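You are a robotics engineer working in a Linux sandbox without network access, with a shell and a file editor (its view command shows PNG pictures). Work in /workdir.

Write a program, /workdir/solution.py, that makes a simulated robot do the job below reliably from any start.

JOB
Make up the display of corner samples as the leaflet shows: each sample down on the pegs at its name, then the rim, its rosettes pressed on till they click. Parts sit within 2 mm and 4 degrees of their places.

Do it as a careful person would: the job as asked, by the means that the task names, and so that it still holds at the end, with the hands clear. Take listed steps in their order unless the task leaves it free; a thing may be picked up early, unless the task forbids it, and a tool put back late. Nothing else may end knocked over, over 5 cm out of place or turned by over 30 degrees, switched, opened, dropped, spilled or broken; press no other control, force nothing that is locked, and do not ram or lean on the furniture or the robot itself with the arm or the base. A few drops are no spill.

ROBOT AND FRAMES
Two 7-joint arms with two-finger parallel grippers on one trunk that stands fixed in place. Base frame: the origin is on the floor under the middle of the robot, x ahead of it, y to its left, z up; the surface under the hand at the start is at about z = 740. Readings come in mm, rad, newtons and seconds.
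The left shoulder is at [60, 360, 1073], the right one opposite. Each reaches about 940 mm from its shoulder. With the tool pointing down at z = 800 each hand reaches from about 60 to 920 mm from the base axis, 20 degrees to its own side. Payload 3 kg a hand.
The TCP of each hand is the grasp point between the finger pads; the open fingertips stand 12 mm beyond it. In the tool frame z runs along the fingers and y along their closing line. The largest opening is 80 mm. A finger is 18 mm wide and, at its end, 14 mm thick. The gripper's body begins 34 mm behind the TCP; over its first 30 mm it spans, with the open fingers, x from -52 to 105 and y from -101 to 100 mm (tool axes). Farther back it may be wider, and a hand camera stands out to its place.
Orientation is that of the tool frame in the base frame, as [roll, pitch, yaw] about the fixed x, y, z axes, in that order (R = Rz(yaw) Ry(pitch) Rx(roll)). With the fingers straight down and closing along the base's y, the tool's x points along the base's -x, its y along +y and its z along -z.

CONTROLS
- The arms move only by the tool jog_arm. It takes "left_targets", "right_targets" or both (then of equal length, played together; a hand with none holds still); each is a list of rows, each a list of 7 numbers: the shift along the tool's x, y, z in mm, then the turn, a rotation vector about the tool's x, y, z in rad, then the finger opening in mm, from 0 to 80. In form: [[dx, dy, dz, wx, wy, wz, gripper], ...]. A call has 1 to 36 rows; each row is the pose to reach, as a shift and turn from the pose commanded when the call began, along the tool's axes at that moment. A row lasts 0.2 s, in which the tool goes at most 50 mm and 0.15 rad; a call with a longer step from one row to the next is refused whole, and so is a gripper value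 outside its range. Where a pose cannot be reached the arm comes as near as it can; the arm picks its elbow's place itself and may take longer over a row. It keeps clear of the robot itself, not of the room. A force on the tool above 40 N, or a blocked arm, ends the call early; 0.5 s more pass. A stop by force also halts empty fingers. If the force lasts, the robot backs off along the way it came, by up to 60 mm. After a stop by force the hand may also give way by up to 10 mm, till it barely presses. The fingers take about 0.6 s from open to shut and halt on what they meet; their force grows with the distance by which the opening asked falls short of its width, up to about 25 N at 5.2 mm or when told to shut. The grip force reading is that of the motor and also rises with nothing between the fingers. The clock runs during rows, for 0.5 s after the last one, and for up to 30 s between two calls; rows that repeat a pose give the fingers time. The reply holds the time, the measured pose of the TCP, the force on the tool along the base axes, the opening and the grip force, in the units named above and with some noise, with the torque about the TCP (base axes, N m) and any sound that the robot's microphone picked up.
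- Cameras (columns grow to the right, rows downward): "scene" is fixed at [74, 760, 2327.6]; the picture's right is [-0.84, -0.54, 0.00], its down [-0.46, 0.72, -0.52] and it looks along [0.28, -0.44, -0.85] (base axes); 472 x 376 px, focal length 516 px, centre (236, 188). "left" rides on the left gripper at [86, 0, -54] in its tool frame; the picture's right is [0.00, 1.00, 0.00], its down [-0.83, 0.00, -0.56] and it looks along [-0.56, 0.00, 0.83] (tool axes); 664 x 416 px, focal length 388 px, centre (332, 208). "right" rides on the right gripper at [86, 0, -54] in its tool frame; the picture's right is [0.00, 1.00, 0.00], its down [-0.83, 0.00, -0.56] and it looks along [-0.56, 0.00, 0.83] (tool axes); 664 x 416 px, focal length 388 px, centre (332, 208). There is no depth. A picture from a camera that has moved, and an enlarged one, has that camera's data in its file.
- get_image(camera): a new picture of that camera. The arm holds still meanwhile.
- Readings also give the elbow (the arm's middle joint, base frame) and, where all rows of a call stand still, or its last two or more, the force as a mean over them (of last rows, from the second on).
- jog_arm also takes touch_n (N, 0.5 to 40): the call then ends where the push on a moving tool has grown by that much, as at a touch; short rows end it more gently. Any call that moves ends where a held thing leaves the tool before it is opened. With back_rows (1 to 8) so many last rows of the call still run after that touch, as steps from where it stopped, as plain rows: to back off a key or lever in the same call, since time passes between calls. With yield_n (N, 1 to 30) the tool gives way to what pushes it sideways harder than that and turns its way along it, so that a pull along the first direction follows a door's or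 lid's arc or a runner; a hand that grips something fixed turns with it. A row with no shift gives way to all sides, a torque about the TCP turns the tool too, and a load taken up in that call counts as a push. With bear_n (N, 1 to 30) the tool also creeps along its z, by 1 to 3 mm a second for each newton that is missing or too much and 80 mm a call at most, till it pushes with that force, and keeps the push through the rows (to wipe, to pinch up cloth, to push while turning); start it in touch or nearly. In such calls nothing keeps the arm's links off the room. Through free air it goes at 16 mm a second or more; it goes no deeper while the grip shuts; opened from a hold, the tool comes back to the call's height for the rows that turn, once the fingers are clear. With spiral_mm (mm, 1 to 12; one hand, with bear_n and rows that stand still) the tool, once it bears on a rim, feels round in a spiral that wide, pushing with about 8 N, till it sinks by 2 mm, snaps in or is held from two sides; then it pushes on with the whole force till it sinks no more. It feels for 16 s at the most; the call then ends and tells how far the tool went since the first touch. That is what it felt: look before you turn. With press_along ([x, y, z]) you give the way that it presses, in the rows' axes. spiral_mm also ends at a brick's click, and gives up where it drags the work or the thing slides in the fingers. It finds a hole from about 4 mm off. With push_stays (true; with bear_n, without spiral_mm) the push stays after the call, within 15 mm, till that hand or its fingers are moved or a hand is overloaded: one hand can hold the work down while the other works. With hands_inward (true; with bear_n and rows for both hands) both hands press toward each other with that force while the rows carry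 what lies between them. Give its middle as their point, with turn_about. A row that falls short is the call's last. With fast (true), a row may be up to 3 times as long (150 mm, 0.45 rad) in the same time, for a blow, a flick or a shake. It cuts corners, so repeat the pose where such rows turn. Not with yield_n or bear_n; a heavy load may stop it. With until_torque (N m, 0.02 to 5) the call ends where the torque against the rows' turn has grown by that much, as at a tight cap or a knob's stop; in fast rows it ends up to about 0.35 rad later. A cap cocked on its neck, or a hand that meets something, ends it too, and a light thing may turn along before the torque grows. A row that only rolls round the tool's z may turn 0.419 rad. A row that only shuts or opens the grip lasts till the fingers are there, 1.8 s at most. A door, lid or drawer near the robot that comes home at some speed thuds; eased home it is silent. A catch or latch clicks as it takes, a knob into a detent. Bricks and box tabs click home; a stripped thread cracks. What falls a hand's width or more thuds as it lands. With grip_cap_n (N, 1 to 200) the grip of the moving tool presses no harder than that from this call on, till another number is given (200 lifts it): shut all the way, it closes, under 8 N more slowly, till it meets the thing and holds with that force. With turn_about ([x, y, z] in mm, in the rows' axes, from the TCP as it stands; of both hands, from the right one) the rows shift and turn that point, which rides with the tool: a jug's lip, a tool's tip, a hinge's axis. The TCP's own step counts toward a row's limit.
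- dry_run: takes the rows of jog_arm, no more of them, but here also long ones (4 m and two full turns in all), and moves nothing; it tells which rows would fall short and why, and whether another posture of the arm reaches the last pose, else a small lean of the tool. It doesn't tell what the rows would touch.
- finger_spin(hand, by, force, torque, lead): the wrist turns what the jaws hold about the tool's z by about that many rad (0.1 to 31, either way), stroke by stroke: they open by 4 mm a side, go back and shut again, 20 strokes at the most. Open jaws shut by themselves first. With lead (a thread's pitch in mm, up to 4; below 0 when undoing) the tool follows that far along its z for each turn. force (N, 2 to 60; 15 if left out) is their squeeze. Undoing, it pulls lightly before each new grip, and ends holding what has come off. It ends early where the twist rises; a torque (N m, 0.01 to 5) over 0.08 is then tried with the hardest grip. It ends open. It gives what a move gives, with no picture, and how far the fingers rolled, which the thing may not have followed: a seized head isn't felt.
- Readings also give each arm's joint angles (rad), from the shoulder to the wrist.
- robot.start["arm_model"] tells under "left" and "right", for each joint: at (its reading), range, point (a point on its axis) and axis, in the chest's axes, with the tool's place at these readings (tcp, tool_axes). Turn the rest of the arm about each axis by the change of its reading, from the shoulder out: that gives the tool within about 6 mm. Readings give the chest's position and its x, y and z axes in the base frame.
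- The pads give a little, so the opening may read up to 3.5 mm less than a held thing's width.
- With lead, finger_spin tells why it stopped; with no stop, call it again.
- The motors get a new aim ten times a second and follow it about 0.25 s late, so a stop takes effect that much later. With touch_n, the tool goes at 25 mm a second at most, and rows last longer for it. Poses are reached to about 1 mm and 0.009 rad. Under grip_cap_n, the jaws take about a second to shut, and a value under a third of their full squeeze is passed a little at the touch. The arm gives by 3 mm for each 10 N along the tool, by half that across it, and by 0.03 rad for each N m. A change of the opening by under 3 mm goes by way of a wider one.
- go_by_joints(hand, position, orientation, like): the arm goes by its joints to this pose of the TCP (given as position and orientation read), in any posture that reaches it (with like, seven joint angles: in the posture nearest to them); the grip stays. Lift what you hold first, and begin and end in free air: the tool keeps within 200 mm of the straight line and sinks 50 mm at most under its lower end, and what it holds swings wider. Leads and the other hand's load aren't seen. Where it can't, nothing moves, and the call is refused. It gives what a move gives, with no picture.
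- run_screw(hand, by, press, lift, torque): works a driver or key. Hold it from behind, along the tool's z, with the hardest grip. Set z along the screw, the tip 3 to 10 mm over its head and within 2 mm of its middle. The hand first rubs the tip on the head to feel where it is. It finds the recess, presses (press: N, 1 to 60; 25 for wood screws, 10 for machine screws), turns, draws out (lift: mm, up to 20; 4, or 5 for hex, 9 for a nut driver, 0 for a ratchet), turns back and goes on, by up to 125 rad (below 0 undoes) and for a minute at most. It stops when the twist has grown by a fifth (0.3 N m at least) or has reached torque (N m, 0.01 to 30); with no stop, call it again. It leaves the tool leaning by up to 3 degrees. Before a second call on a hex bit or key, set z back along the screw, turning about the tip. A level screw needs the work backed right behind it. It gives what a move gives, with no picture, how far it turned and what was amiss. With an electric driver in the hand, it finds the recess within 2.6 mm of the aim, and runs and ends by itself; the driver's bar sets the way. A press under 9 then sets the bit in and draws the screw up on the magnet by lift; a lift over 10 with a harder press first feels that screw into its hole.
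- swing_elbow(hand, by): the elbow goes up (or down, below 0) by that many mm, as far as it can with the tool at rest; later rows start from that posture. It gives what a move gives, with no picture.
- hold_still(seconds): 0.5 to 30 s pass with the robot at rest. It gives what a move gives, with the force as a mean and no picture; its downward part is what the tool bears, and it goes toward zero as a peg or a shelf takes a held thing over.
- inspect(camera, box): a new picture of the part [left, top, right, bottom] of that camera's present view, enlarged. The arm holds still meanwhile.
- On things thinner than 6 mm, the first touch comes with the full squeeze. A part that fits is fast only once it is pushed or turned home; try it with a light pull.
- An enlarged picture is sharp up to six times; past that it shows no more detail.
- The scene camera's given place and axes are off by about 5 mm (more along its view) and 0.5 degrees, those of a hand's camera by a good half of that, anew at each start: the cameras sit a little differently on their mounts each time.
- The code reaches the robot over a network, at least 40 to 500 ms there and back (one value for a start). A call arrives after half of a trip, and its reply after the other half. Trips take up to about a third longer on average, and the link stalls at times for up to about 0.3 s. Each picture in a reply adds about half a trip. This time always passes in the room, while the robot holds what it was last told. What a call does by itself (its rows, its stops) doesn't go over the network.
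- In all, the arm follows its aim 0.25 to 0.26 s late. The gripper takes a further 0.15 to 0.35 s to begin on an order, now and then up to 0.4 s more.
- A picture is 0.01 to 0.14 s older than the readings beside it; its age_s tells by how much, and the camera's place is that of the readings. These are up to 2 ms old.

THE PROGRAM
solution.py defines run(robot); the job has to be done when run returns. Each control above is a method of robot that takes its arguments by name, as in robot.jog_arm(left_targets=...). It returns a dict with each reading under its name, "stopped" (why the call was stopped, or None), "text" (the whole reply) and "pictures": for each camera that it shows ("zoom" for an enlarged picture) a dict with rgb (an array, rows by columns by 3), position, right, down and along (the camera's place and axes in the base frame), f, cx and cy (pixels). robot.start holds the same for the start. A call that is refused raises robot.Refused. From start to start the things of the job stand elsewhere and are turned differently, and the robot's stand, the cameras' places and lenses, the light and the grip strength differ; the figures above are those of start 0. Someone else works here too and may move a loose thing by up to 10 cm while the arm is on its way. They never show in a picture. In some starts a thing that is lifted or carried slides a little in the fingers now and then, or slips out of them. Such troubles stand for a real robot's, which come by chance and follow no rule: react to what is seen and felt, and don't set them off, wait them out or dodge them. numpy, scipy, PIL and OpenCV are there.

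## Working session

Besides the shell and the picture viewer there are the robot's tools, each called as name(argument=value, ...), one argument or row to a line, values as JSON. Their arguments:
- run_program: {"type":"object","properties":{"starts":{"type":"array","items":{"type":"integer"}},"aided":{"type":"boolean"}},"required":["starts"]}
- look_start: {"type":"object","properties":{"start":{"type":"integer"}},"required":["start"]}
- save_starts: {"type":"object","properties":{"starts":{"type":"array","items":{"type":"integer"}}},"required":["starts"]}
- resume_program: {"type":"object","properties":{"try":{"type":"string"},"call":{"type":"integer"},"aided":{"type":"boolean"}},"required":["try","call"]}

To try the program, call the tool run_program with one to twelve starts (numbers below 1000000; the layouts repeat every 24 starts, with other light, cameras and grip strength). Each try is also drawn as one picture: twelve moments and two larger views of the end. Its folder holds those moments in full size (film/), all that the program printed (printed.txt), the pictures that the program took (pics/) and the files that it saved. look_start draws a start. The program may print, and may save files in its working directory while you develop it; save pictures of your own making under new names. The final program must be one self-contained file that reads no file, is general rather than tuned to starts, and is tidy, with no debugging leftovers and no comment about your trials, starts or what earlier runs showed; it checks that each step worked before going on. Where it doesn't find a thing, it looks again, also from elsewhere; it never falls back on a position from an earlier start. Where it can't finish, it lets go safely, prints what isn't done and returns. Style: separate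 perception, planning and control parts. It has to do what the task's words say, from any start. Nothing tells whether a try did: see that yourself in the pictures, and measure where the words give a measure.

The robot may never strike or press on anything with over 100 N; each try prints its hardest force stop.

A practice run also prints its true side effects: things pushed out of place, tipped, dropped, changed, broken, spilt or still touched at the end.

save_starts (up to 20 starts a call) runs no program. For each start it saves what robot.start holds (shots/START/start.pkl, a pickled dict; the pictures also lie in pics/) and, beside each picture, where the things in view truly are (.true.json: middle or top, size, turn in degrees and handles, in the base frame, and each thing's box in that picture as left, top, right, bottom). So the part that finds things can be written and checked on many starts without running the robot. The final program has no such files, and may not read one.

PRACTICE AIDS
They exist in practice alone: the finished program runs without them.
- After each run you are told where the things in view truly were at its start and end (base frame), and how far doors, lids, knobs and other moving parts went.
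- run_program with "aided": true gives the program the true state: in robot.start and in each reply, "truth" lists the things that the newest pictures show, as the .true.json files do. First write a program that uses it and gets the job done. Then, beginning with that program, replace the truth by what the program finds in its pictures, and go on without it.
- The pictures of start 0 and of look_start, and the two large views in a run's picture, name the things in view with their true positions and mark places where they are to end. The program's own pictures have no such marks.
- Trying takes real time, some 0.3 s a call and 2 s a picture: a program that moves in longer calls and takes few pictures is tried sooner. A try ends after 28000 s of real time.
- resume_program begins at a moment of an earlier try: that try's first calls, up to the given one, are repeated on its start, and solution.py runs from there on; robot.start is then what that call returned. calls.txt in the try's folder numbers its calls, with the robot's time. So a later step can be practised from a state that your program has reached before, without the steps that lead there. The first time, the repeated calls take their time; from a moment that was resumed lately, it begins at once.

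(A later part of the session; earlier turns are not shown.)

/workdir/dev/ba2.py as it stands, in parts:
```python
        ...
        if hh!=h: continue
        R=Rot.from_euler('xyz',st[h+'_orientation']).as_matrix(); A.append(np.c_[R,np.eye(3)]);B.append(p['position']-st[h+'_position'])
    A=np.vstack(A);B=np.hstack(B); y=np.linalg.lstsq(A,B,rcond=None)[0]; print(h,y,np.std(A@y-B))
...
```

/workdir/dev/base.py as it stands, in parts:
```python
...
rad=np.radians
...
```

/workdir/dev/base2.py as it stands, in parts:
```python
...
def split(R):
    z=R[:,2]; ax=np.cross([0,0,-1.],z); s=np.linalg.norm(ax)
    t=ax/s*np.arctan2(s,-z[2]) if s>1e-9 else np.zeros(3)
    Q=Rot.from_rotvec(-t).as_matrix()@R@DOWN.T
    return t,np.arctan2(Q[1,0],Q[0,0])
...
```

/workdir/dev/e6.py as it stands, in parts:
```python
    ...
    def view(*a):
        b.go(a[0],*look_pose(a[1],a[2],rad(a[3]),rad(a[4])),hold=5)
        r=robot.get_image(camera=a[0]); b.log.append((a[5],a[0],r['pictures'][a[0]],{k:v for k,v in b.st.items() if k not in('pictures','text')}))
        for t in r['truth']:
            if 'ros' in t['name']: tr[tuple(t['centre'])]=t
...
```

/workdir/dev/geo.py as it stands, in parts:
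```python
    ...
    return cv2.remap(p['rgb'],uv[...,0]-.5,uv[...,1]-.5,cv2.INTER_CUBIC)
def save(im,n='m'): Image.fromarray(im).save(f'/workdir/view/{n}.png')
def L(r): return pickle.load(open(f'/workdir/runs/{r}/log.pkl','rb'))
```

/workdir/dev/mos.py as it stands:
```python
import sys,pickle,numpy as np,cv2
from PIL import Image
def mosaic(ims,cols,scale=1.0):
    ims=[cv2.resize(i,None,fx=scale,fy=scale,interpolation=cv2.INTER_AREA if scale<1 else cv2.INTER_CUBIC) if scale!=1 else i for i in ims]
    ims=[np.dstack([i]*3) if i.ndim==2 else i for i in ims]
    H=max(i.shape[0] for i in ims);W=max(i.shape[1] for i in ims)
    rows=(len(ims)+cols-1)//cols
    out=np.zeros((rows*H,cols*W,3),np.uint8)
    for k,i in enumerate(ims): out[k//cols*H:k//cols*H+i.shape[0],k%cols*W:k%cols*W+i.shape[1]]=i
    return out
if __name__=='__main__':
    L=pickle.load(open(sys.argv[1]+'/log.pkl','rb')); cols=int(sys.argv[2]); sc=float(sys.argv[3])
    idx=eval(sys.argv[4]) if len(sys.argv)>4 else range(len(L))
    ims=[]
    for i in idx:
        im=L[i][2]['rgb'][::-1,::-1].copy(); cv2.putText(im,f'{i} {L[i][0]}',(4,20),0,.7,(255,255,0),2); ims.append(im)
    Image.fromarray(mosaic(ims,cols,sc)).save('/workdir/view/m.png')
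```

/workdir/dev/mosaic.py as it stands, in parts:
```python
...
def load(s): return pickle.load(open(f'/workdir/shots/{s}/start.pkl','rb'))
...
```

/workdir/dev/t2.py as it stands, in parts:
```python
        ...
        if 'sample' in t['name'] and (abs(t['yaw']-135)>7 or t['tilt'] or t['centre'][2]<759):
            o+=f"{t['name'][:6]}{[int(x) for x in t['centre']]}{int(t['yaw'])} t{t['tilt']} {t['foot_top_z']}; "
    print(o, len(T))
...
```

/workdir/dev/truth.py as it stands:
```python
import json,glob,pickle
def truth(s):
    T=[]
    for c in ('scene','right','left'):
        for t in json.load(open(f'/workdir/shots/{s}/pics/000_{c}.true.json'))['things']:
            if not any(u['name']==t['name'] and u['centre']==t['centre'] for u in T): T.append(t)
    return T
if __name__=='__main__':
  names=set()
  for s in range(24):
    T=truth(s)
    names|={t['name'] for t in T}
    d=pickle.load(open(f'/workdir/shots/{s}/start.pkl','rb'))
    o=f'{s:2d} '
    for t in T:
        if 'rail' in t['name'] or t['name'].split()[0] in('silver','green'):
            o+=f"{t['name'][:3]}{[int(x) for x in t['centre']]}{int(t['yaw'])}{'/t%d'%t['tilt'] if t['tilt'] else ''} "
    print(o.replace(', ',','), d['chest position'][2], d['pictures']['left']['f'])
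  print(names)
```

View /workdir/view/m.png

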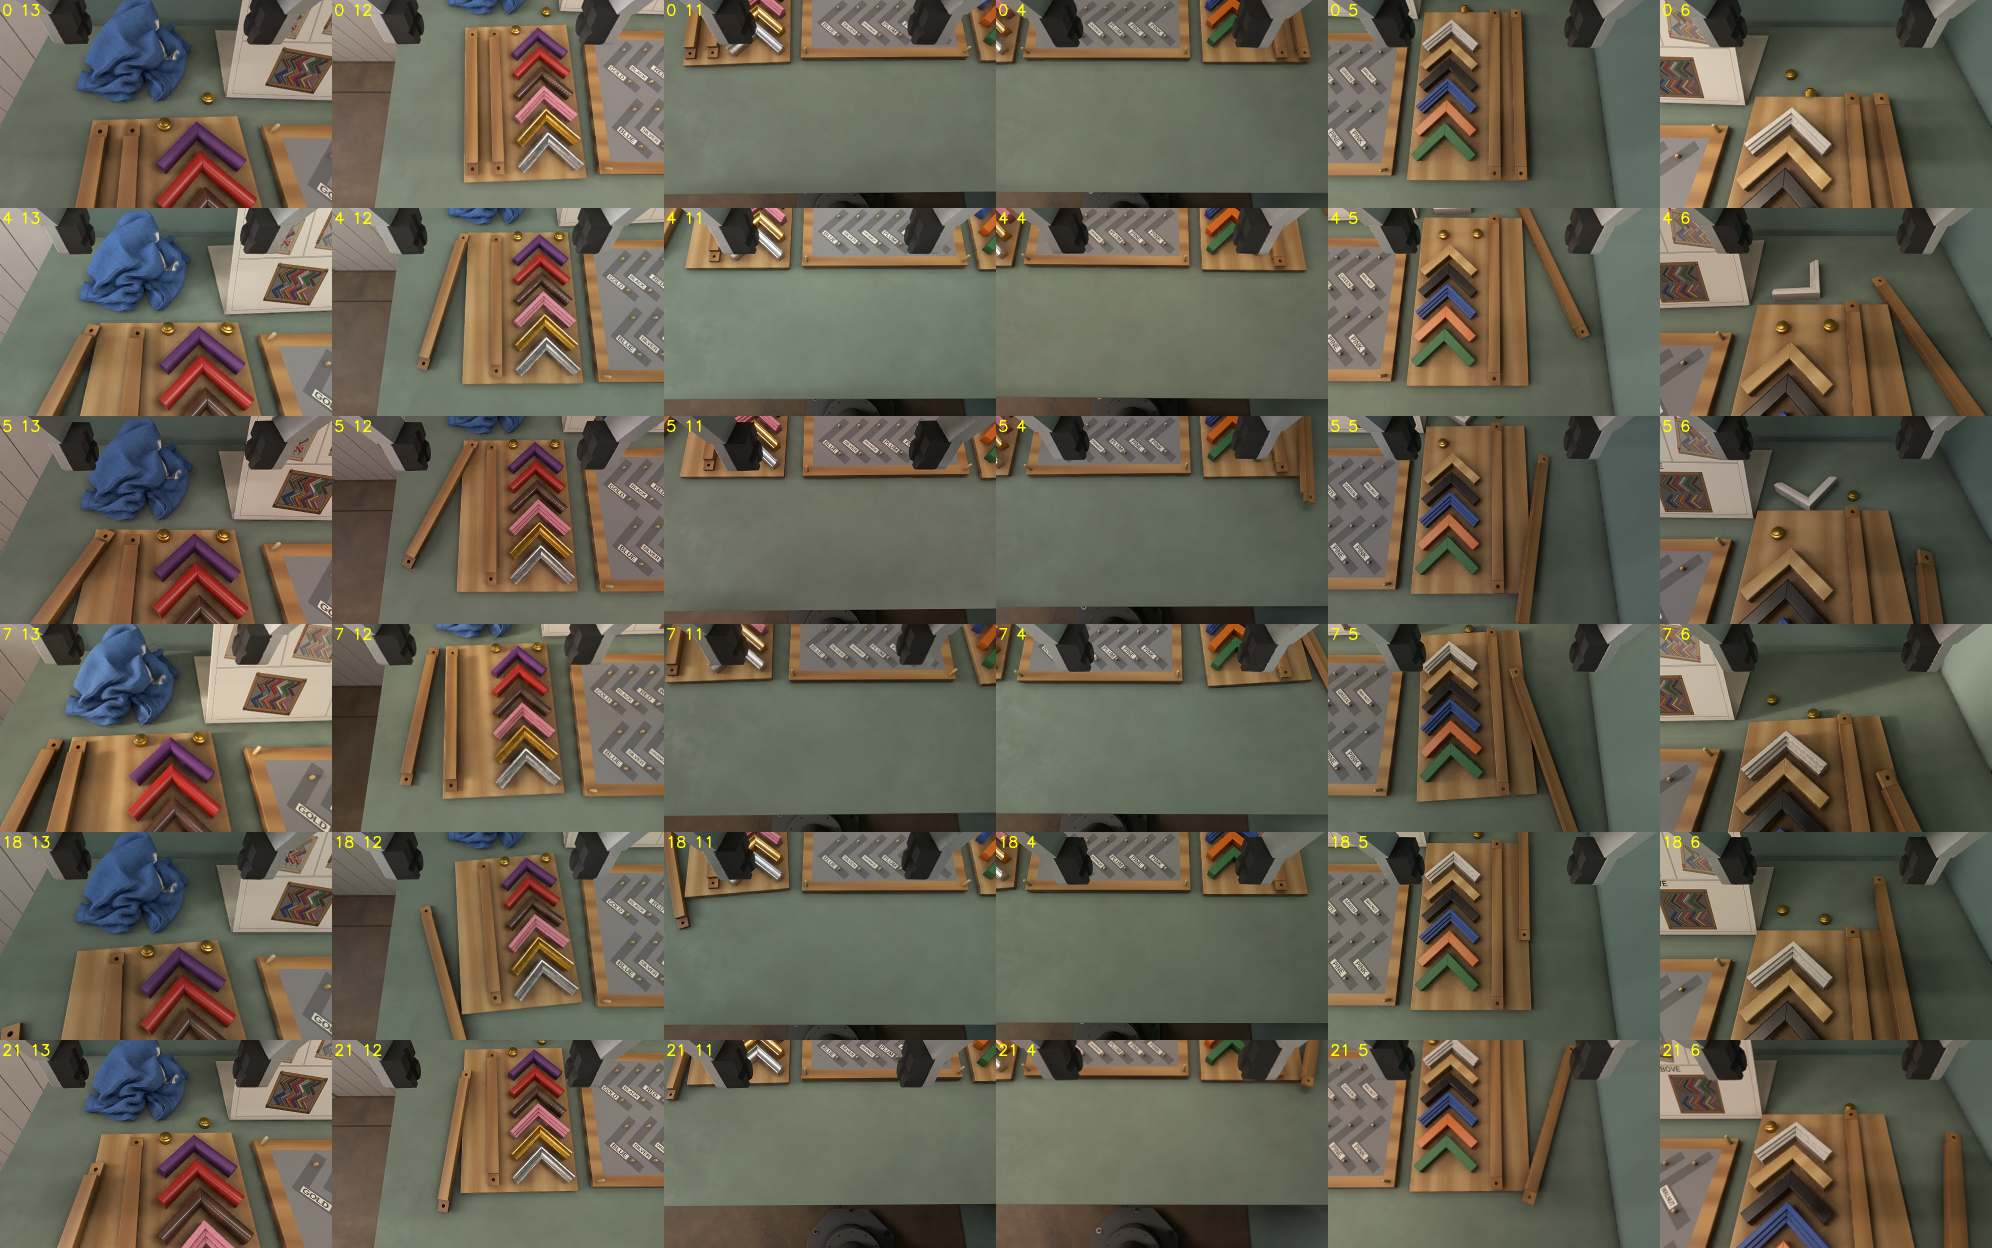

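```bash
mkdir -p /workdir/src; cd /workdir/src; cat > 00_head.py <<'E'
"""Makes up the display of corner samples: samples on their pegs, then the rim, then the rosettes.

The file has five parts: geometry, the kit's shapes, perception, planning and control.
Lengths are in mm and angles in rad. A pose is a 4 x 4 matrix.
"""
from dataclasses import dataclass, field

import cv2
import numpy as np
from scipy.optimize import linear_sum_assignment
from scipy.spatial import ConvexHull
from scipy.spatial.transform import Rotation

# ======================================================================================
# Geometry
# ======================================================================================

DEG = np.pi / 180
UP = np.array([0.0, 0.0, 1.0])


def unit(v):
    v = np.asarray(v, float)
    return v / np.maximum(np.linalg.norm(v, axis=-1, keepdims=True), 1e-12)


def pose(position=(0, 0, 0), turn=(0, 0, 0)):
    """The pose with that position and rotation vector."""
    m = np.eye(4)
    m[:3, :3] = cv2.Rodrigues(np.asarray(turn, float))[0]
    m[:3, 3] = position
    return m


def flat_pose(x, y, z, yaw):
    return pose((x, y, z), (0, 0, yaw))


def inverse(m):
    out = np.eye(4)
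    out[:3, :3] = m[:3, :3].T
    out[:3, 3] = -m[:3, :3].T @ m[:3, 3]
    return out


def apply(m, points):
    return np.asarray(points, float) @ m[:3, :3].T + m[:3, 3]


def turn_of(m):
    return Rotation.from_matrix(m[:3, :3]).as_rotvec()


def yaw_of(m):
    return np.arctan2(m[1, 0], m[0, 0])


def tilt_of(m):
    return np.arccos(np.clip(m[2, 2], -1, 1))


def nearest_angle(angle, to):
    return to + (angle - to + np.pi) % (2 * np.pi) - np.pi


def box(x, y, z):
    """The six numbers (middle, half sizes) of the box with these spans."""
    spans = np.sort(np.array([x, y, z], float))
    return np.r_[spans.mean(1), np.diff(spans)[:, 0] / 2]


CORNER_SIGNS = np.array([[i, j, k] for i in (-1, 1) for j in (-1, 1) for k in (-1, 1)], float)


def box_corners(b):
    return b[:3] + CORNER_SIGNS * b[3:]


def hull_planes(points):
    """Outward planes (n, d) of the convex hull: n . p + d < 0 inside."""
    planes = ConvexHull(points).equations
    return planes[np.unique(planes.round(4), axis=0, return_index=True)[1]]


def moved_planes(m, planes):
    normals = planes[:, :3] @ m[:3, :3].T
    return np.c_[normals, planes[:, 3] - normals @ m[:3, 3]]


E
cat > 10_kit.py <<'E'
# ======================================================================================
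# The kit: what the leaflet asks for, and the shapes of the parts
# ======================================================================================

# Names on the board from left to right, far row first. The leaflet's steps 2 to 5 fill it in
# this order, three samples a step.
ROWS = (("gold", "black", "red", "white", "green", "walnut"),
        ("blue", "silver", "orange", "plum", "pine", "pink"))

LEG, LEG_WIDTH = 85.0, 18.0
# Cross sections of the mouldings as (distance from the outer edge, height).
PROFILES = {
    "flat": [(0, 16.4), (1.1, 17.6), (16.9, 17.6), (18, 16.4)],
    "step": [(0, 19.1), (0.9, 20), (7.2, 20), (8.1, 17.2), (12.6, 17.2), (13.5, 13.9), (18, 13.7)],
    "cove": [(0, 19.2), (1.1, 20.3), (3.8, 20.3), (5.4, 17.6), (9.9, 14.9), (14.3, 13.8),
             (16.1, 15), (18, 13.5)],
    "round": [(0, 13.3), (1.4, 16.6), (4.5, 18.9), (9, 20), (13.5, 18.9), (16.6, 16.6), (18, 13.3)],
}
SAMPLE_PROFILE = {"gold": "cove", "silver": "cove", "white": "step", "blue": "step", "pink": "step",
                  "red": "round", "walnut": "round", "plum": "round",
                  "black": "flat", "green": "flat", "orange": "flat", "pine": "flat"}

RAIL_WIDTH, RAIL_HEIGHT = 22.0, 14.0
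RAIL_LENGTH = {"short": 304.0, "long": 364.0}
RAIL_HOLE = 3.5
ROSETTE_PROFILE = [(10.5, 0), (10.5, 8.2), (9.5, 9.3), (8, 9.4), (7, 13)]   # (radius, height)

# The board's frame is in the middle of its top, x toward the far row, y toward the tips.
BOARD_THICKNESS = 14.5
ROW_X, FIRST_TIP_Y, SLOT_PITCH = 65.4, 149.0, 45.43
PEG_AT, PEG_HEIGHT = 59.5, 7.0
POST_X, POST_Y, POST_HEIGHT = 141.0, 171.0, 21.0
TRAY_HEIGHT = 11.0
LEAFLET_WIDTH, LEAFLET_HEIGHT, LEAFLET_LEAN = 420.0, 297.0, 30 * DEG


class Shape:
    """A body in its own frame: points on its edges, convex hulls that hide, boxes that collide."""

    def __init__(self, spacing, boxes=(), middle=(0, 0, 0)):
        self.spacing = spacing
        self.boxes = np.array(boxes, float).reshape(-1, 6)
        self.middle = np.array(middle, float)
        self.hulls = []
        self.skin = np.zeros((0, 3))        # points on top, where its colour is read
        self.edge_rows = []

    def add_edge(self, a, b, normal_1, normal_2, printed=False):
        a, b = np.asarray(a, float), np.asarray(b, float)
        length = np.linalg.norm(b - a)
        count = max(1, round(length / self.spacing))
        sharp = printed or np.dot(normal_1, normal_2) < np.cos(40 * DEG)
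        for k in range(count):
            self.edge_rows.append([*(a + (b - a) * (k + 0.5) / count), *((b - a) / length),
                                   *normal_1, *normal_2, length / count, sharp])

    def add_print(self, corners, closed=True):
        """Lines drawn on a face that looks up."""
        ends = list(corners[1:]) + ([corners[0]] if closed else [])
        for a, b in zip(corners, ends):
            self.add_edge(a, b, UP, UP, printed=True)

    def add_loft(self, rings):
        """The solid through these rings, which run anticlockwise seen from the last one."""
        rings = np.asarray(rings, float)
        after = np.roll(rings, -1, axis=1)
        sides = unit(np.cross(after[1:] - rings[:-1], rings[1:] - after[:-1]))
        caps = unit(np.cross(rings, after).sum(1))
        faces = np.concatenate([np.broadcast_to(-caps[0], sides[:1].shape), sides,
                                np.broadcast_to(caps[-1], sides[:1].shape)])
        for i, ring in enumerate(rings):
            for j, point in enumerate(ring):
                self.add_edge(point, after[i, j], faces[i, j], faces[i + 1, j])
                if i + 1 < len(rings):
                    self.add_edge(point, rings[i + 1, j], sides[i, j], sides[i, j - 1])

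    def done(self):
        table = np.array(self.edge_rows)
        self.points, self.tangents = table[:, 0:3], table[:, 3:6]
        self.normals = table[:, 6:12].reshape(-1, 2, 3)
        self.lengths, self.sharp = table[:, 12], table[:, 13] > 0
        return self


def circle(x, y, z, radius, count=24):
    angles = np.arange(count) * 2 * np.pi / count
    return np.c_[x + radius * np.cos(angles), y + radius * np.sin(angles), np.full(count, z)]


def sample_shape(top):
    """Origin under the outer corner; the legs run along x and y."""
    height = max(z for _, z in top)
    shape = Shape(3.0, [box((0, LEG), (0, LEG_WIDTH), (0, height)),
                        box((0, LEG_WIDTH), (0, LEG), (0, height))], (28, 28, 9))
    section = [(0, 0), (LEG_WIDTH, 0)] + top[::-1]
    shape.add_loft([[(w, LEG, z) for w, z in section], [(w, w, z) for w, z in section],
                    [(LEG, w, z) for w, z in section]])
    for (w0, z0), (w1, z1) in zip(top, top[1:]):
        slab = np.array([(along, w, z) for w, high in ((w0 - 0.3, z0), (w1 + 0.3, z1))
                         for z in (0, high) for along in (w, LEG)])
        slab[:, :2] = np.clip(slab[:, :2], 0, [LEG, LEG_WIDTH])
        shape.hulls += [hull_planes(slab), hull_planes(slab[:, [1, 0, 2]])]
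    skin = np.array([(along, w, np.interp(w, *zip(*top)))
                     for along in np.arange(16, 81, 4) for w in (3.5, 6, 9, 12, 14.5)])
    shape.skin = np.vstack([skin, skin[:, [1, 0, 2]]])
    return shape.done()


def rail_shape(kind):
    """Origin under the middle, x along the rail. Short rails have the lower half of each lap."""
    end, half, lap = RAIL_LENGTH[kind] / 2, RAIL_WIDTH / 2, RAIL_HEIGHT / 2
    neck = end - RAIL_WIDTH
    shape = Shape(4.0, [box((-end, end), (-half, half), (0, RAIL_HEIGHT))], (0, 0, lap))
    side = [(-end, 0), (end, 0), (end, lap), (neck, lap), (neck, RAIL_HEIGHT),
            (-neck, RAIL_HEIGHT), (-neck, lap), (-end, lap)]
    tongue = (0, lap)
    if kind == "long":
        side = [(x, RAIL_HEIGHT - z) for x, z in side[::-1]]
        tongue = (lap, RAIL_HEIGHT)
    shape.add_loft([[(x, y, z) for x, z in side] for y in (half, -half)])
    for sign in (-1, 1):
        shape.add_print(circle(sign * (end - half), 0, tongue[1], RAIL_HOLE, 12))
    shape.hulls = [hull_planes(box_corners(box(x, (-half, half), z)))
                   for x, z in (((-neck, neck), (0, RAIL_HEIGHT)), ((-end, end), tongue))]
    shape.skin = np.array([(x, y, RAIL_HEIGHT) for x in np.arange(5 - neck, neck, 10)
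                           for y in (-6, 0, 6)])
    return shape.done()


def rosette_shape():
    """Origin under the middle."""
    radius, height = ROSETTE_PROFILE[0][0], ROSETTE_PROFILE[-1][1]
    shape = Shape(2.5, [box((-radius, radius), (-radius, radius), (0, height))], (0, 0, 6))
    shape.add_loft([circle(0, 0, z, r) for r, z in ROSETTE_PROFILE])
    shape.hulls = [hull_planes(np.vstack([circle(0, 0, z, r, 12) for r, z in rings]))
                   for rings in (ROSETTE_PROFILE[:3], ROSETTE_PROFILE[3:])]
    shape.skin = np.vstack([circle(0, 0, height, 2, 4), circle(0, 0, height, 5, 10),
                            circle(0, 0, 9.4, 8.5, 12)])
    return shape.done()


def slot_pose(row, column):
    """Where a sample belongs, in the board's frame."""
    return flat_pose(ROW_X * (1 - 2 * row), FIRST_TIP_Y - column * SLOT_PITCH, 0, 225 * DEG)


SLOTS = {name: slot_pose(i, j) for i, row in enumerate(ROWS) for j, name in enumerate(row)}
POSTS = [(x, y) for x in (POST_X, -POST_X) for y in (POST_Y, -POST_Y)]


def board_shape():
    """The printed outlines, less the stretches that labels and pegs cover, and the felt's edge."""
    shape = Shape(4.0, [box((-POST_X - 11, POST_X + 11), (-POST_Y - 11, POST_Y + 11),
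                            (-BOARD_THICKNESS, 0))])
    w = LEG_WIDTH
    lines = [((0, 2), (0, 83)), ((w, 22), (w, 52)), ((w, 70), (w, 83)), ((2, LEG), (16, LEG)),
             ((2, 0), (9, 0)), ((68, 0), (83, 0)), ((70, w), (83, w)), ((LEG, 2), (LEG, 16))]
    for slot in SLOTS.values():
        for line in lines:
            shape.add_print(apply(slot, np.c_[np.array(line), [0, 0]]), closed=False)
    return shape.done()


SAMPLE_SHAPES = {name: sample_shape(top) for name, top in PROFILES.items()}
SHAPES = {**{name: SAMPLE_SHAPES[profile] for name, profile in SAMPLE_PROFILE.items()},
          "short": rail_shape("short"), "long": rail_shape("long"), "rosette": rosette_shape()}
BOARD = board_shape()


def finger_boxes(gap):
    """Pads first, then the two shanks, in the tool's frame."""
    g = gap / 2
    return np.array([box((-9, 9), (s * g, s * (g + 14.5)), (-7.5, 11.5)) for s in (1, -1)]
                    + [box((-10.5, 10.5), (s * (g + 5), s * (g + 27)), (-35, -7.5)) for s in (1, -1)])


E
cat > 20_fit.py <<'E'
# ======================================================================================
# Perception: pictures and the fit of a shape's edges to them
# ======================================================================================

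# Log colour to (brightness, red against green, blue against green).
OPPONENT = np.array([[1 / 3, 1 / 3, 1 / 3], [1, -1, 0], [0, -1, 1]], np.float32)


def stated_camera(picture):
    """The camera's pose as the picture gives it: x right, y down, z along the view."""
    u, _, v = np.linalg.svd(np.stack([picture[k] for k in ("right", "down", "along")], 1))
    m = np.eye(4)
    m[:3, :3], m[:3, 3] = u @ v, picture["position"]
    return m


@dataclass
class Camera:
    """What is known of one hand's camera."""
    mount: np.ndarray                                                # stated pose on the tool
    shift: np.ndarray = field(default_factory=lambda: np.zeros(3))   # error of its stated place
    error: np.ndarray = field(default_factory=lambda: np.eye(4))     # true pose in the stated one
    white: np.ndarray = field(default_factory=lambda: np.full(3, 120.0))   # how it shows the felt


class View:
    """One picture from a hand's camera."""

    def __init__(self, picture, camera, gap):
        self.rgb = np.asarray(picture["rgb"], np.float32)
        self.camera, self.gap = camera, gap
        self.stated = stated_camera(picture)
        self.f = picture["f"]
        self.centre = np.array([picture["cx"], picture["cy"]], float)
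        self.size = np.array(self.rgb.shape[1::-1], float)
        self.blurred = {}
        self.update()

    def update(self):
        """Takes over the camera's present calibration."""
        stated = pose(-self.camera.shift) @ self.stated
        self.pose = stated @ self.camera.error
        self.tool = stated @ inverse(self.camera.mount)
        self.eye = self.pose[:3, 3]
        grown = finger_boxes(self.gap) + [0, 0, 0, 1, 1, 1]
        self.fingers = [moved_planes(self.tool, hull_planes(box_corners(b))) for b in grown]

    def project(self, points):
        local = (points - self.eye) @ self.pose[:3, :3]
        return self.centre + self.f * local[..., :2] / np.maximum(local[..., 2:], 1.0)

    def in_frame(self, pixels, margin=2):
        return ((pixels > margin) & (pixels < self.size - margin)).all(-1)

    def rays(self, pixels):
        local = np.concatenate([(pixels - self.centre) / self.f, np.ones_like(pixels[..., :1])], -1)
        return local @ self.pose[:3, :3].T

    def on_level(self, pixels, z):
        rays = self.rays(np.asarray(pixels, float))
        return self.eye + rays * ((z - self.eye[2]) / np.minimum(rays[..., 2:], -1e-3))

    def hidden(self, points, hulls=()):
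        """Which points lie behind the fingers or these hulls."""
        hidden = np.zeros(len(points), bool)
        for planes in [*self.fingers, *hulls]:
            near = points @ planes[:, :3].T + planes[:, 3] + 0.15
            far = planes[:, :3] @ self.eye + planes[:, 3] + 0.15
            with np.errstate(divide="ignore", invalid="ignore"):
                cut = near / (near - far)
            enter = np.where(near > 0, np.where(far > 0, np.inf, cut), 0).max(1)
            leave = np.where((near <= 0) & (far > 0), cut, 1).min(1)
            hidden |= enter < leave
        return hidden

    def sees(self, points, hulls=()):
        seen = self.in_frame(self.project(points))
        seen[seen] = ~self.hidden(points[seen], hulls)
        return seen

    def features(self, blur):
        """Brightness and two colour differences on a log scale, zero on the board's felt."""
        key = (round(blur, 1), tuple(self.camera.white))
        if key not in self.blurred:
            rgb = cv2.GaussianBlur(self.rgb, (0, 0), key[0]) * (120 / self.camera.white).astype("f")
            self.blurred[key] = np.log((rgb + 12) / 132) @ OPPONENT.T
        return self.blurred[key]

    def read(self, pixels, blur=0.7):
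        """The features at these pixels."""
        grid = (pixels.reshape(len(pixels), -1, 2) - 0.5).astype(np.float32)
        values = cv2.remap(self.features(blur), grid, None, cv2.INTER_LINEAR,
                           borderMode=cv2.BORDER_REPLICATE)
        return values.reshape(*pixels.shape[:-1], 3)


def world_hulls(shape, where):
    return [moved_planes(where, planes) for planes in shape.hulls]


class EdgeScan:
    """A shape's visible edges in one view, and the picture's edges found across each of them."""

    STEPS = 20

    def __init__(self, view, shape, where, hulls, reach):
        """reach: how far to search to either side, in mm at the shape."""
        points = apply(where, shape.points)
        normals = shape.normals @ where[:3, :3].T
        facing = np.einsum("nij,nj->ni", normals, unit(view.eye - points))
        outline = facing.prod(1) < 0
        keep = outline | (shape.sharp & (facing > 0).all(1))
        lifted = points + 0.1 * normals.sum(1)
        keep[keep] = view.sees(lifted[keep], [*hulls, *world_hulls(shape, where)])
        self.view, self.count = view, keep.sum()
        self.local, self.points, self.outline = shape.points[keep], points[keep], outline[keep]
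        if not self.count:
            return
        self.pixels = view.project(self.points)
        along = view.project(self.points + 0.5 * shape.tangents[keep] @ where[:3, :3].T) - self.pixels
        self.scale = view.f / ((self.points - view.eye) @ view.pose[:3, 2])
        foreshortening = np.minimum(2 * np.linalg.norm(along, axis=1) / self.scale, 1)
        self.weight = shape.lengths[keep] * foreshortening * np.where(self.outline, 1, 0.5)
        along = unit(along)
        self.across = along[:, ::-1] * [-1, 1]
        self.step = max(0.5, reach * np.median(self.scale) / self.STEPS)
        self.offsets = np.arange(-self.STEPS, self.STEPS + 1) * self.step
        spread = np.clip(0.3 * shape.lengths[keep] * foreshortening * self.scale, 0.3, 5)
        self.find_peaks(along * spread[:, None])

    def find_peaks(self, aside):
        span = np.arange(-self.STEPS - 3, self.STEPS + 4) * self.step
        line = self.pixels[:, None] + self.across[:, None] * span[None, :, None]
        blur = max(0.7, round(self.step * 1.6) / 2)
        values = sum(self.view.read(line + k * aside[:, None], blur) for k in (-1, 0, 1)) / 3
        change = np.linalg.norm((values[:, 4:] - values[:, :-4]) * [1, 1.3, 1.3], axis=2)
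        before, middle, after = change[:, :-2], change[:, 1:-1], change[:, 2:]
        peak = (middle > before) & (middle >= after) & self.view.in_frame(line[:, 3:-3], 1)
        bend = np.minimum(before - 2 * middle + after, -1e-6)
        self.places = self.offsets + self.step * np.clip(0.5 * (before - after) / bend, -0.5, 0.5)
        self.strength = peak * middle ** 2 / (middle ** 2 + 0.07 ** 2)
        self.contrast = middle

    def shift_rate(self):
        """Pixels across each edge for each mm that its point moves along the base's axes."""
        axes = self.view.pose[:3, :3]
        slope = ((self.pixels - self.view.centre) / self.view.f * self.across).sum(1)
        return self.scale[:, None] * (self.across @ axes[:, :2].T - slope[:, None] * axes[:, 2])

    def jacobian(self, frame):
        """The same for a shift and a turn in that frame."""
        rate = self.shift_rate() @ frame[:3, :3]
        return np.c_[rate, np.cross(apply(inverse(frame), self.points), rate)]

    def match(self, shifts, width):
        """For each edge, moved by shifts, the best peak near it: its place and its worth."""
        worth = self.strength * np.exp(-0.5 * ((self.places - shifts[:, None]) / width) ** 2)
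        best = (worth * self.contrast ** 0.3).argmax(1)
        rows = np.arange(self.count)
        return self.places[rows, best], worth[rows, best]

    def worth_table(self, width):
        kernel = np.exp(-0.5 * ((self.offsets[:, None] - self.offsets) / width) ** 2).astype("f")
        return (self.strength[:, :, None].astype("f") * kernel).max(1)


@dataclass
class Fit:
    pose: np.ndarray
    quality: float = 0.0      # share of the visible edges that the pictures confirm
    seen: float = 0.0         # length of the visible edges
    doubt: np.ndarray = field(default_factory=lambda: np.full(6, np.inf))


def scan_views(shape, where, views, hulls, reach):
    scans = [EdgeScan(view, shape, where, hulls, reach) for view in views]
    return [scan for scan in scans if scan.count >= 4]


def search_step(scans, frame, spread, rng):
    """The best of many trial moves, drawn ever closer round the best so far."""
    tables = [(s.jacobian(frame) / s.step, s.worth_table(1.6 * s.step), s.weight) for s in scans]
    best, width = np.zeros((1, 6)), spread
    for count in (1500, 500, 300):
        trials = best[rng.integers(len(best), size=count)] + rng.uniform(-1, 1, (count, 6)) * width
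        trials = np.vstack([best, trials])
        score = 0
        for rate, table, weight in tables:
            index = np.rint(trials @ rate.T + EdgeScan.STEPS).astype(int)
            inside = (index >= 0) & (index < table.shape[1])
            score = score + (table[np.arange(len(table)), index * inside] * inside) @ weight
        score = score * (1 - 0.01 * ((trials / spread) ** 2).sum(1))
        best, width = trials[np.argsort(-score)[:8]], width / 3
    return best[0]


def solve_step(scans, frame, drift, prior, width):
    """Reweighted least squares on the nearest peaks. width: their tolerance in mm."""
    rates = [s.jacobian(frame) for s in scans]
    move = np.zeros(6)
    for _ in range(6):
        normal, right = np.diag(prior ** -2.0), -drift * prior ** -2.0
        for scan, rate in zip(scans, rates):
            tolerance = max(0.8, width * np.median(scan.scale))
            places, worth = scan.match(rate @ move, tolerance)
            weight = worth * scan.weight / 10 / (0.3 ** 2 + (0.15 * scan.scale) ** 2)
            normal += rate.T @ (rate * weight[:, None])
            right += rate.T @ (places * weight)
        move = np.linalg.solve(normal, right)
    return move, np.sqrt(np.diag(np.linalg.inv(normal)))


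def edge_quality(scans):
    """The share of the edges that the pictures confirm, and their length."""
    total = sum(s.weight.sum() for s in scans)
    confirmed = sum(s.match(np.zeros(s.count), max(0.8, 0.4 * np.median(s.scale)))[1] @ s.weight
                    for s in scans)
    return confirmed / max(total, 1e-6), total


def fit_shape(shape, guess, views, spread, hulls=(), frame=None):
    """The pose near the guess at which the shape's edges lie on those of the pictures.

    spread: how far off the guess may be, as three shifts and three turns in frame
    (by default the base's axes at the shape's middle).
    """
    spread = np.maximum(np.asarray(spread, float), 1e-4)
    if frame is None:
        frame = pose(apply(guess, shape.middle))
    lever = np.abs(apply(inverse(frame) @ guess, shape.points)).max(0)
    sweep = spread[3:] * np.hypot(lever[[1, 0, 0]], lever[[2, 2, 1]])
    reach = max(spread[:3].max(), sweep.max())
    rng = np.random.default_rng(0)
    drift, where, doubt = np.zeros(6), guess, None
    stages = [(1.0, None)] * int(reach > 1) + [(2.5 / reach, None)] * int(reach > 6)
    for share, width in stages + [(0, 0.7), (0, 0.4), (0, 0.3)]:
        scans = scan_views(shape, where, views, hulls, max(2.0, 1.5 * reach * share))
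        if not scans:
            return Fit(guess)
        if width is None:
            drift = drift + search_step(scans, frame, spread * share, rng)
        else:
            move, doubt = solve_step(scans, frame, drift, spread / 2, width)
            drift = drift + move
        where = frame @ pose(drift[:3], drift[3:]) @ inverse(frame) @ guess
    return Fit(where, *edge_quality(scan_views(shape, where, views, hulls, 2.0)), doubt)


def skin_colour(shape, where, views, hulls=()):
    """The median features of a shape's top, or None if it is out of sight."""
    points = apply(where, shape.skin + 0.3 * UP)
    values = [view.read(view.project(points[seen])[:, None])[:, 0] for view in views
              for seen in [view.sees(points, hulls)] if seen.sum() > 5]
    return np.median(np.vstack(values), axis=0) if values else None


E
cd /workdir/dev; cat > lib.py <<'E'
import sys,glob,pickle,time,json
src=''.join(open(f).read() for f in sorted(glob.glob('/workdir/src/[0-9]*.py')))
open('/tmp/sol_mod.py','w').write(src); sys.path.insert(0,'/tmp')
from sol_mod import *
import sol_mod as S
from PIL import Image
from mos import mosaic
from truth import truth
np.set_printoptions(precision=2,suppress=True,linewidth=190)
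def save(im,n='m'): Image.fromarray(im).save(f'/workdir/view/{n}.png')
def L(r): return pickle.load(open(f'/workdir/runs/{r}/log.pkl','rb'))
ALIAS={'brown':'walnut','purple':'plum','beige':'pine'}
def tpose(t):
    n=t['name'].split()[0]; n=ALIAS.get(n,n); c=np.array(t['centre']); y=t['yaw']*DEG
    if 'sample' in t['name']:
        return n,flat_pose(c[0],c[1],t['foot_top_z'][0] if not t['tilt'] else c[2]-9,y)@pose((-42.5,-42.5,0))
    if 'rail' in t['name']: return n,flat_pose(c[0],c[1],c[2]-7,y)
    return 'rosette',flat_pose(c[0],c[1],c[2]-7,0)
def tool_of(st,h):
    m=np.eye(4); m[:3,:3]=Rotation.from_euler('xyz',st[h+'_orientation']).as_matrix(); m[:3,3]=st[h+'_position']; return m
def draw(view,items,k=2,hulls=(),crop=None):
    im=cv2.resize(np.clip(view.rgb,0,255).astype(np.uint8),None,fx=k,fy=k,interpolation=cv2.INTER_CUBIC)
    for sh,w,*lab in items:
        s=EdgeScan(view,sh,w,hulls,2)
        if not s.count: continue
        pl,wo=s.match(np.zeros(s.count),max(.8,.4*np.median(s.scale)))
        for p,q in zip(s.pixels,wo): cv2.circle(im,tuple(np.rint((p*k-.5)*16).astype(int)),14,(0,255,0) if q>.4 else (255,0,0),-1,cv2.LINE_AA,4)
    im=im[::-1,::-1].copy()
    for sh,w,*lab in items:
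        if lab: cv2.putText(im,lab[0],tuple(((view.size-view.project(apply(w,sh.middle)))*k).astype(int)),0,.3+.1*k,(255,255,0),1,cv2.LINE_AA)
    return im
E
cat > t_fit.py <<'E'
from lib import *
x=pickle.load(open('cal0.pkl','rb'))
l=L('009_start0')
cams={}
for h,c,o in (('right',x[4:10],np.zeros(3)),('left',x[10:16],x[25:28])):
    e=[e for e in l if e[1]==h][0]
    cams[h]=Camera(inverse(tool_of(e[3],h))@stated_camera(e[2]),o,pose(c[3:],c[:3]))
V=[View(e[2],cams[e[1]],80) for e in l]
T=[tpose(t) for t in truth(0)]
rng=np.random.default_rng(1); out=[]
for n,w in T:
    vs=[V[0],V[5]] if w[1,3]<0 else [V[7],V[12]]
    hulls=[p for m,u in T if u is not w and np.linalg.norm(u[:3,3]-w[:3,3])<100 for p in world_hulls(SHAPES[m],u)]
    t0=time.time(); g=w@flat_pose(*rng.uniform(-3,3,2),0,rng.uniform(-2,2)*DEG*(.3 if n in RAIL_LENGTH else 1))
    f=fit_shape(SHAPES[n],g,vs,[5,5,2,.01,.01,.06 if n not in RAIL_LENGTH else .02],hulls)
    d=inverse(w)@f.pose; print(n,apply(f.pose,SHAPES[n].middle)-apply(w,SHAPES[n].middle),turn_of(d)/DEG,round(f.quality,2),int(f.seen),f.doubt*[1,1,1,57,57,57],round(time.time()-t0,2),skin_colour(SHAPES[n],f.pose,vs))
    out.append((SHAPES[n],f.pose))
save(mosaic([draw(V[i],out,3)[:,500:1400] for i in (5,12)],2))
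E
python3 t_fit.py
```

```text
gold [-0.79  0.01  0.2 ] [-0.68 -0.32  0.13] 0.64 1488 [0.06 0.06 0.14 0.18 0.21 0.08] 0.12 [-0.31  0.32 -0.98]
black [ 0.57  0.36 -0.51] [-0.15  0.    0.09] 0.81 1140 [0.09 0.06 0.16 0.19 0.2  0.1 ] 0.08 [-0.93  0.09 -0.08]
red [ 0.06  0.38 -0.98] [-0.14  0.22 -0.32] 0.72 733 [0.12 0.08 0.19 0.21 0.23 0.14] 0.05 [-0.4   0.96 -0.11]
white [ 0.4   0.65 -0.7 ] [-0.38 -0.13  0.13] 0.69 1414 [0.12 0.07 0.17 0.19 0.19 0.12] 0.08 [ 0.32  0.06 -0.08]
green [-0.26  0.67  0.39] [-0.02  0.18  0.13] 0.69 1171 [0.06 0.06 0.15 0.18 0.22 0.08] 0.06 [-0.44 -0.36 -0.4 ]
walnut [ 0.64 -0.15 -0.71] [-0.16  0.31 -0.15] 0.74 720 [0.1  0.08 0.19 0.21 0.23 0.12] 0.05 [-0.5   0.27 -0.16]
blue [-0.18  0.57  0.09] [-0.14  0.11  0.14] 0.73 1567 [0.07 0.06 0.13 0.17 0.2  0.09] 0.09 [-0.38 -0.2   0.42]
silver [-0.02  0.57 -0.21] [-0.34 -0.09 -0.08] 0.61 1492 [0.05 0.06 0.13 0.17 0.21 0.08] 0.09 [ 0.13  0.05 -0.05]
orange [0.2  0.16 0.67] [-0.37  0.22  0.16] 0.73 1124 [0.07 0.06 0.16 0.18 0.22 0.09] 0.06 [-0.14  0.56 -0.53]
plum [ 0.47 -0.03 -0.23] [-0.22  0.04 -0.08] 0.74 716 [0.14 0.09 0.21 0.2  0.23 0.14] 0.04 [-0.26  0.45  0.43]
pine [-0.6   0.63  0.41] [-0.14  0.29  0.05] 0.71 1152 [0.12 0.07 0.17 0.19 0.2  0.12] 0.06 [ 0.06  0.23 -0.42]
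pink [0.07 0.45 0.  ] [ 0.05 -0.24 -0.13] 0.75 1613 [0.06 0.05 0.13 0.17 0.2  0.08] 0.11 [0.24 0.45 0.07]
short [ 0.94  0.32 -0.84] [ 0.59  0.23 -0.04] 0.77 1466 [0.11 0.05 0.1  0.24 0.06 0.03] 0.05 [-0.08  0.32 -0.38]
long [-1.03  0.56 -0.48] [-0.26 -0.05  0.03] 0.73 1505 [0.14 0.05 0.11 0.24 0.06 0.02] 0.05 [-0.26  0.31 -0.45]
short [ 0.35  0.95 -1.6 ] [ 1.28  0.25 -0.08] 0.67 1592 [0.12 0.06 0.1  0.21 0.06 0.04] 0.04 [-0.04  0.3  -0.39]
long [-0.73  0.16 -0.39] [-1.93 -0.12  0.05] 0.8 1784 [0.14 0.05 0.09 0.2  0.05 0.03] 0.05 [-0.34  0.32 -0.45]
```

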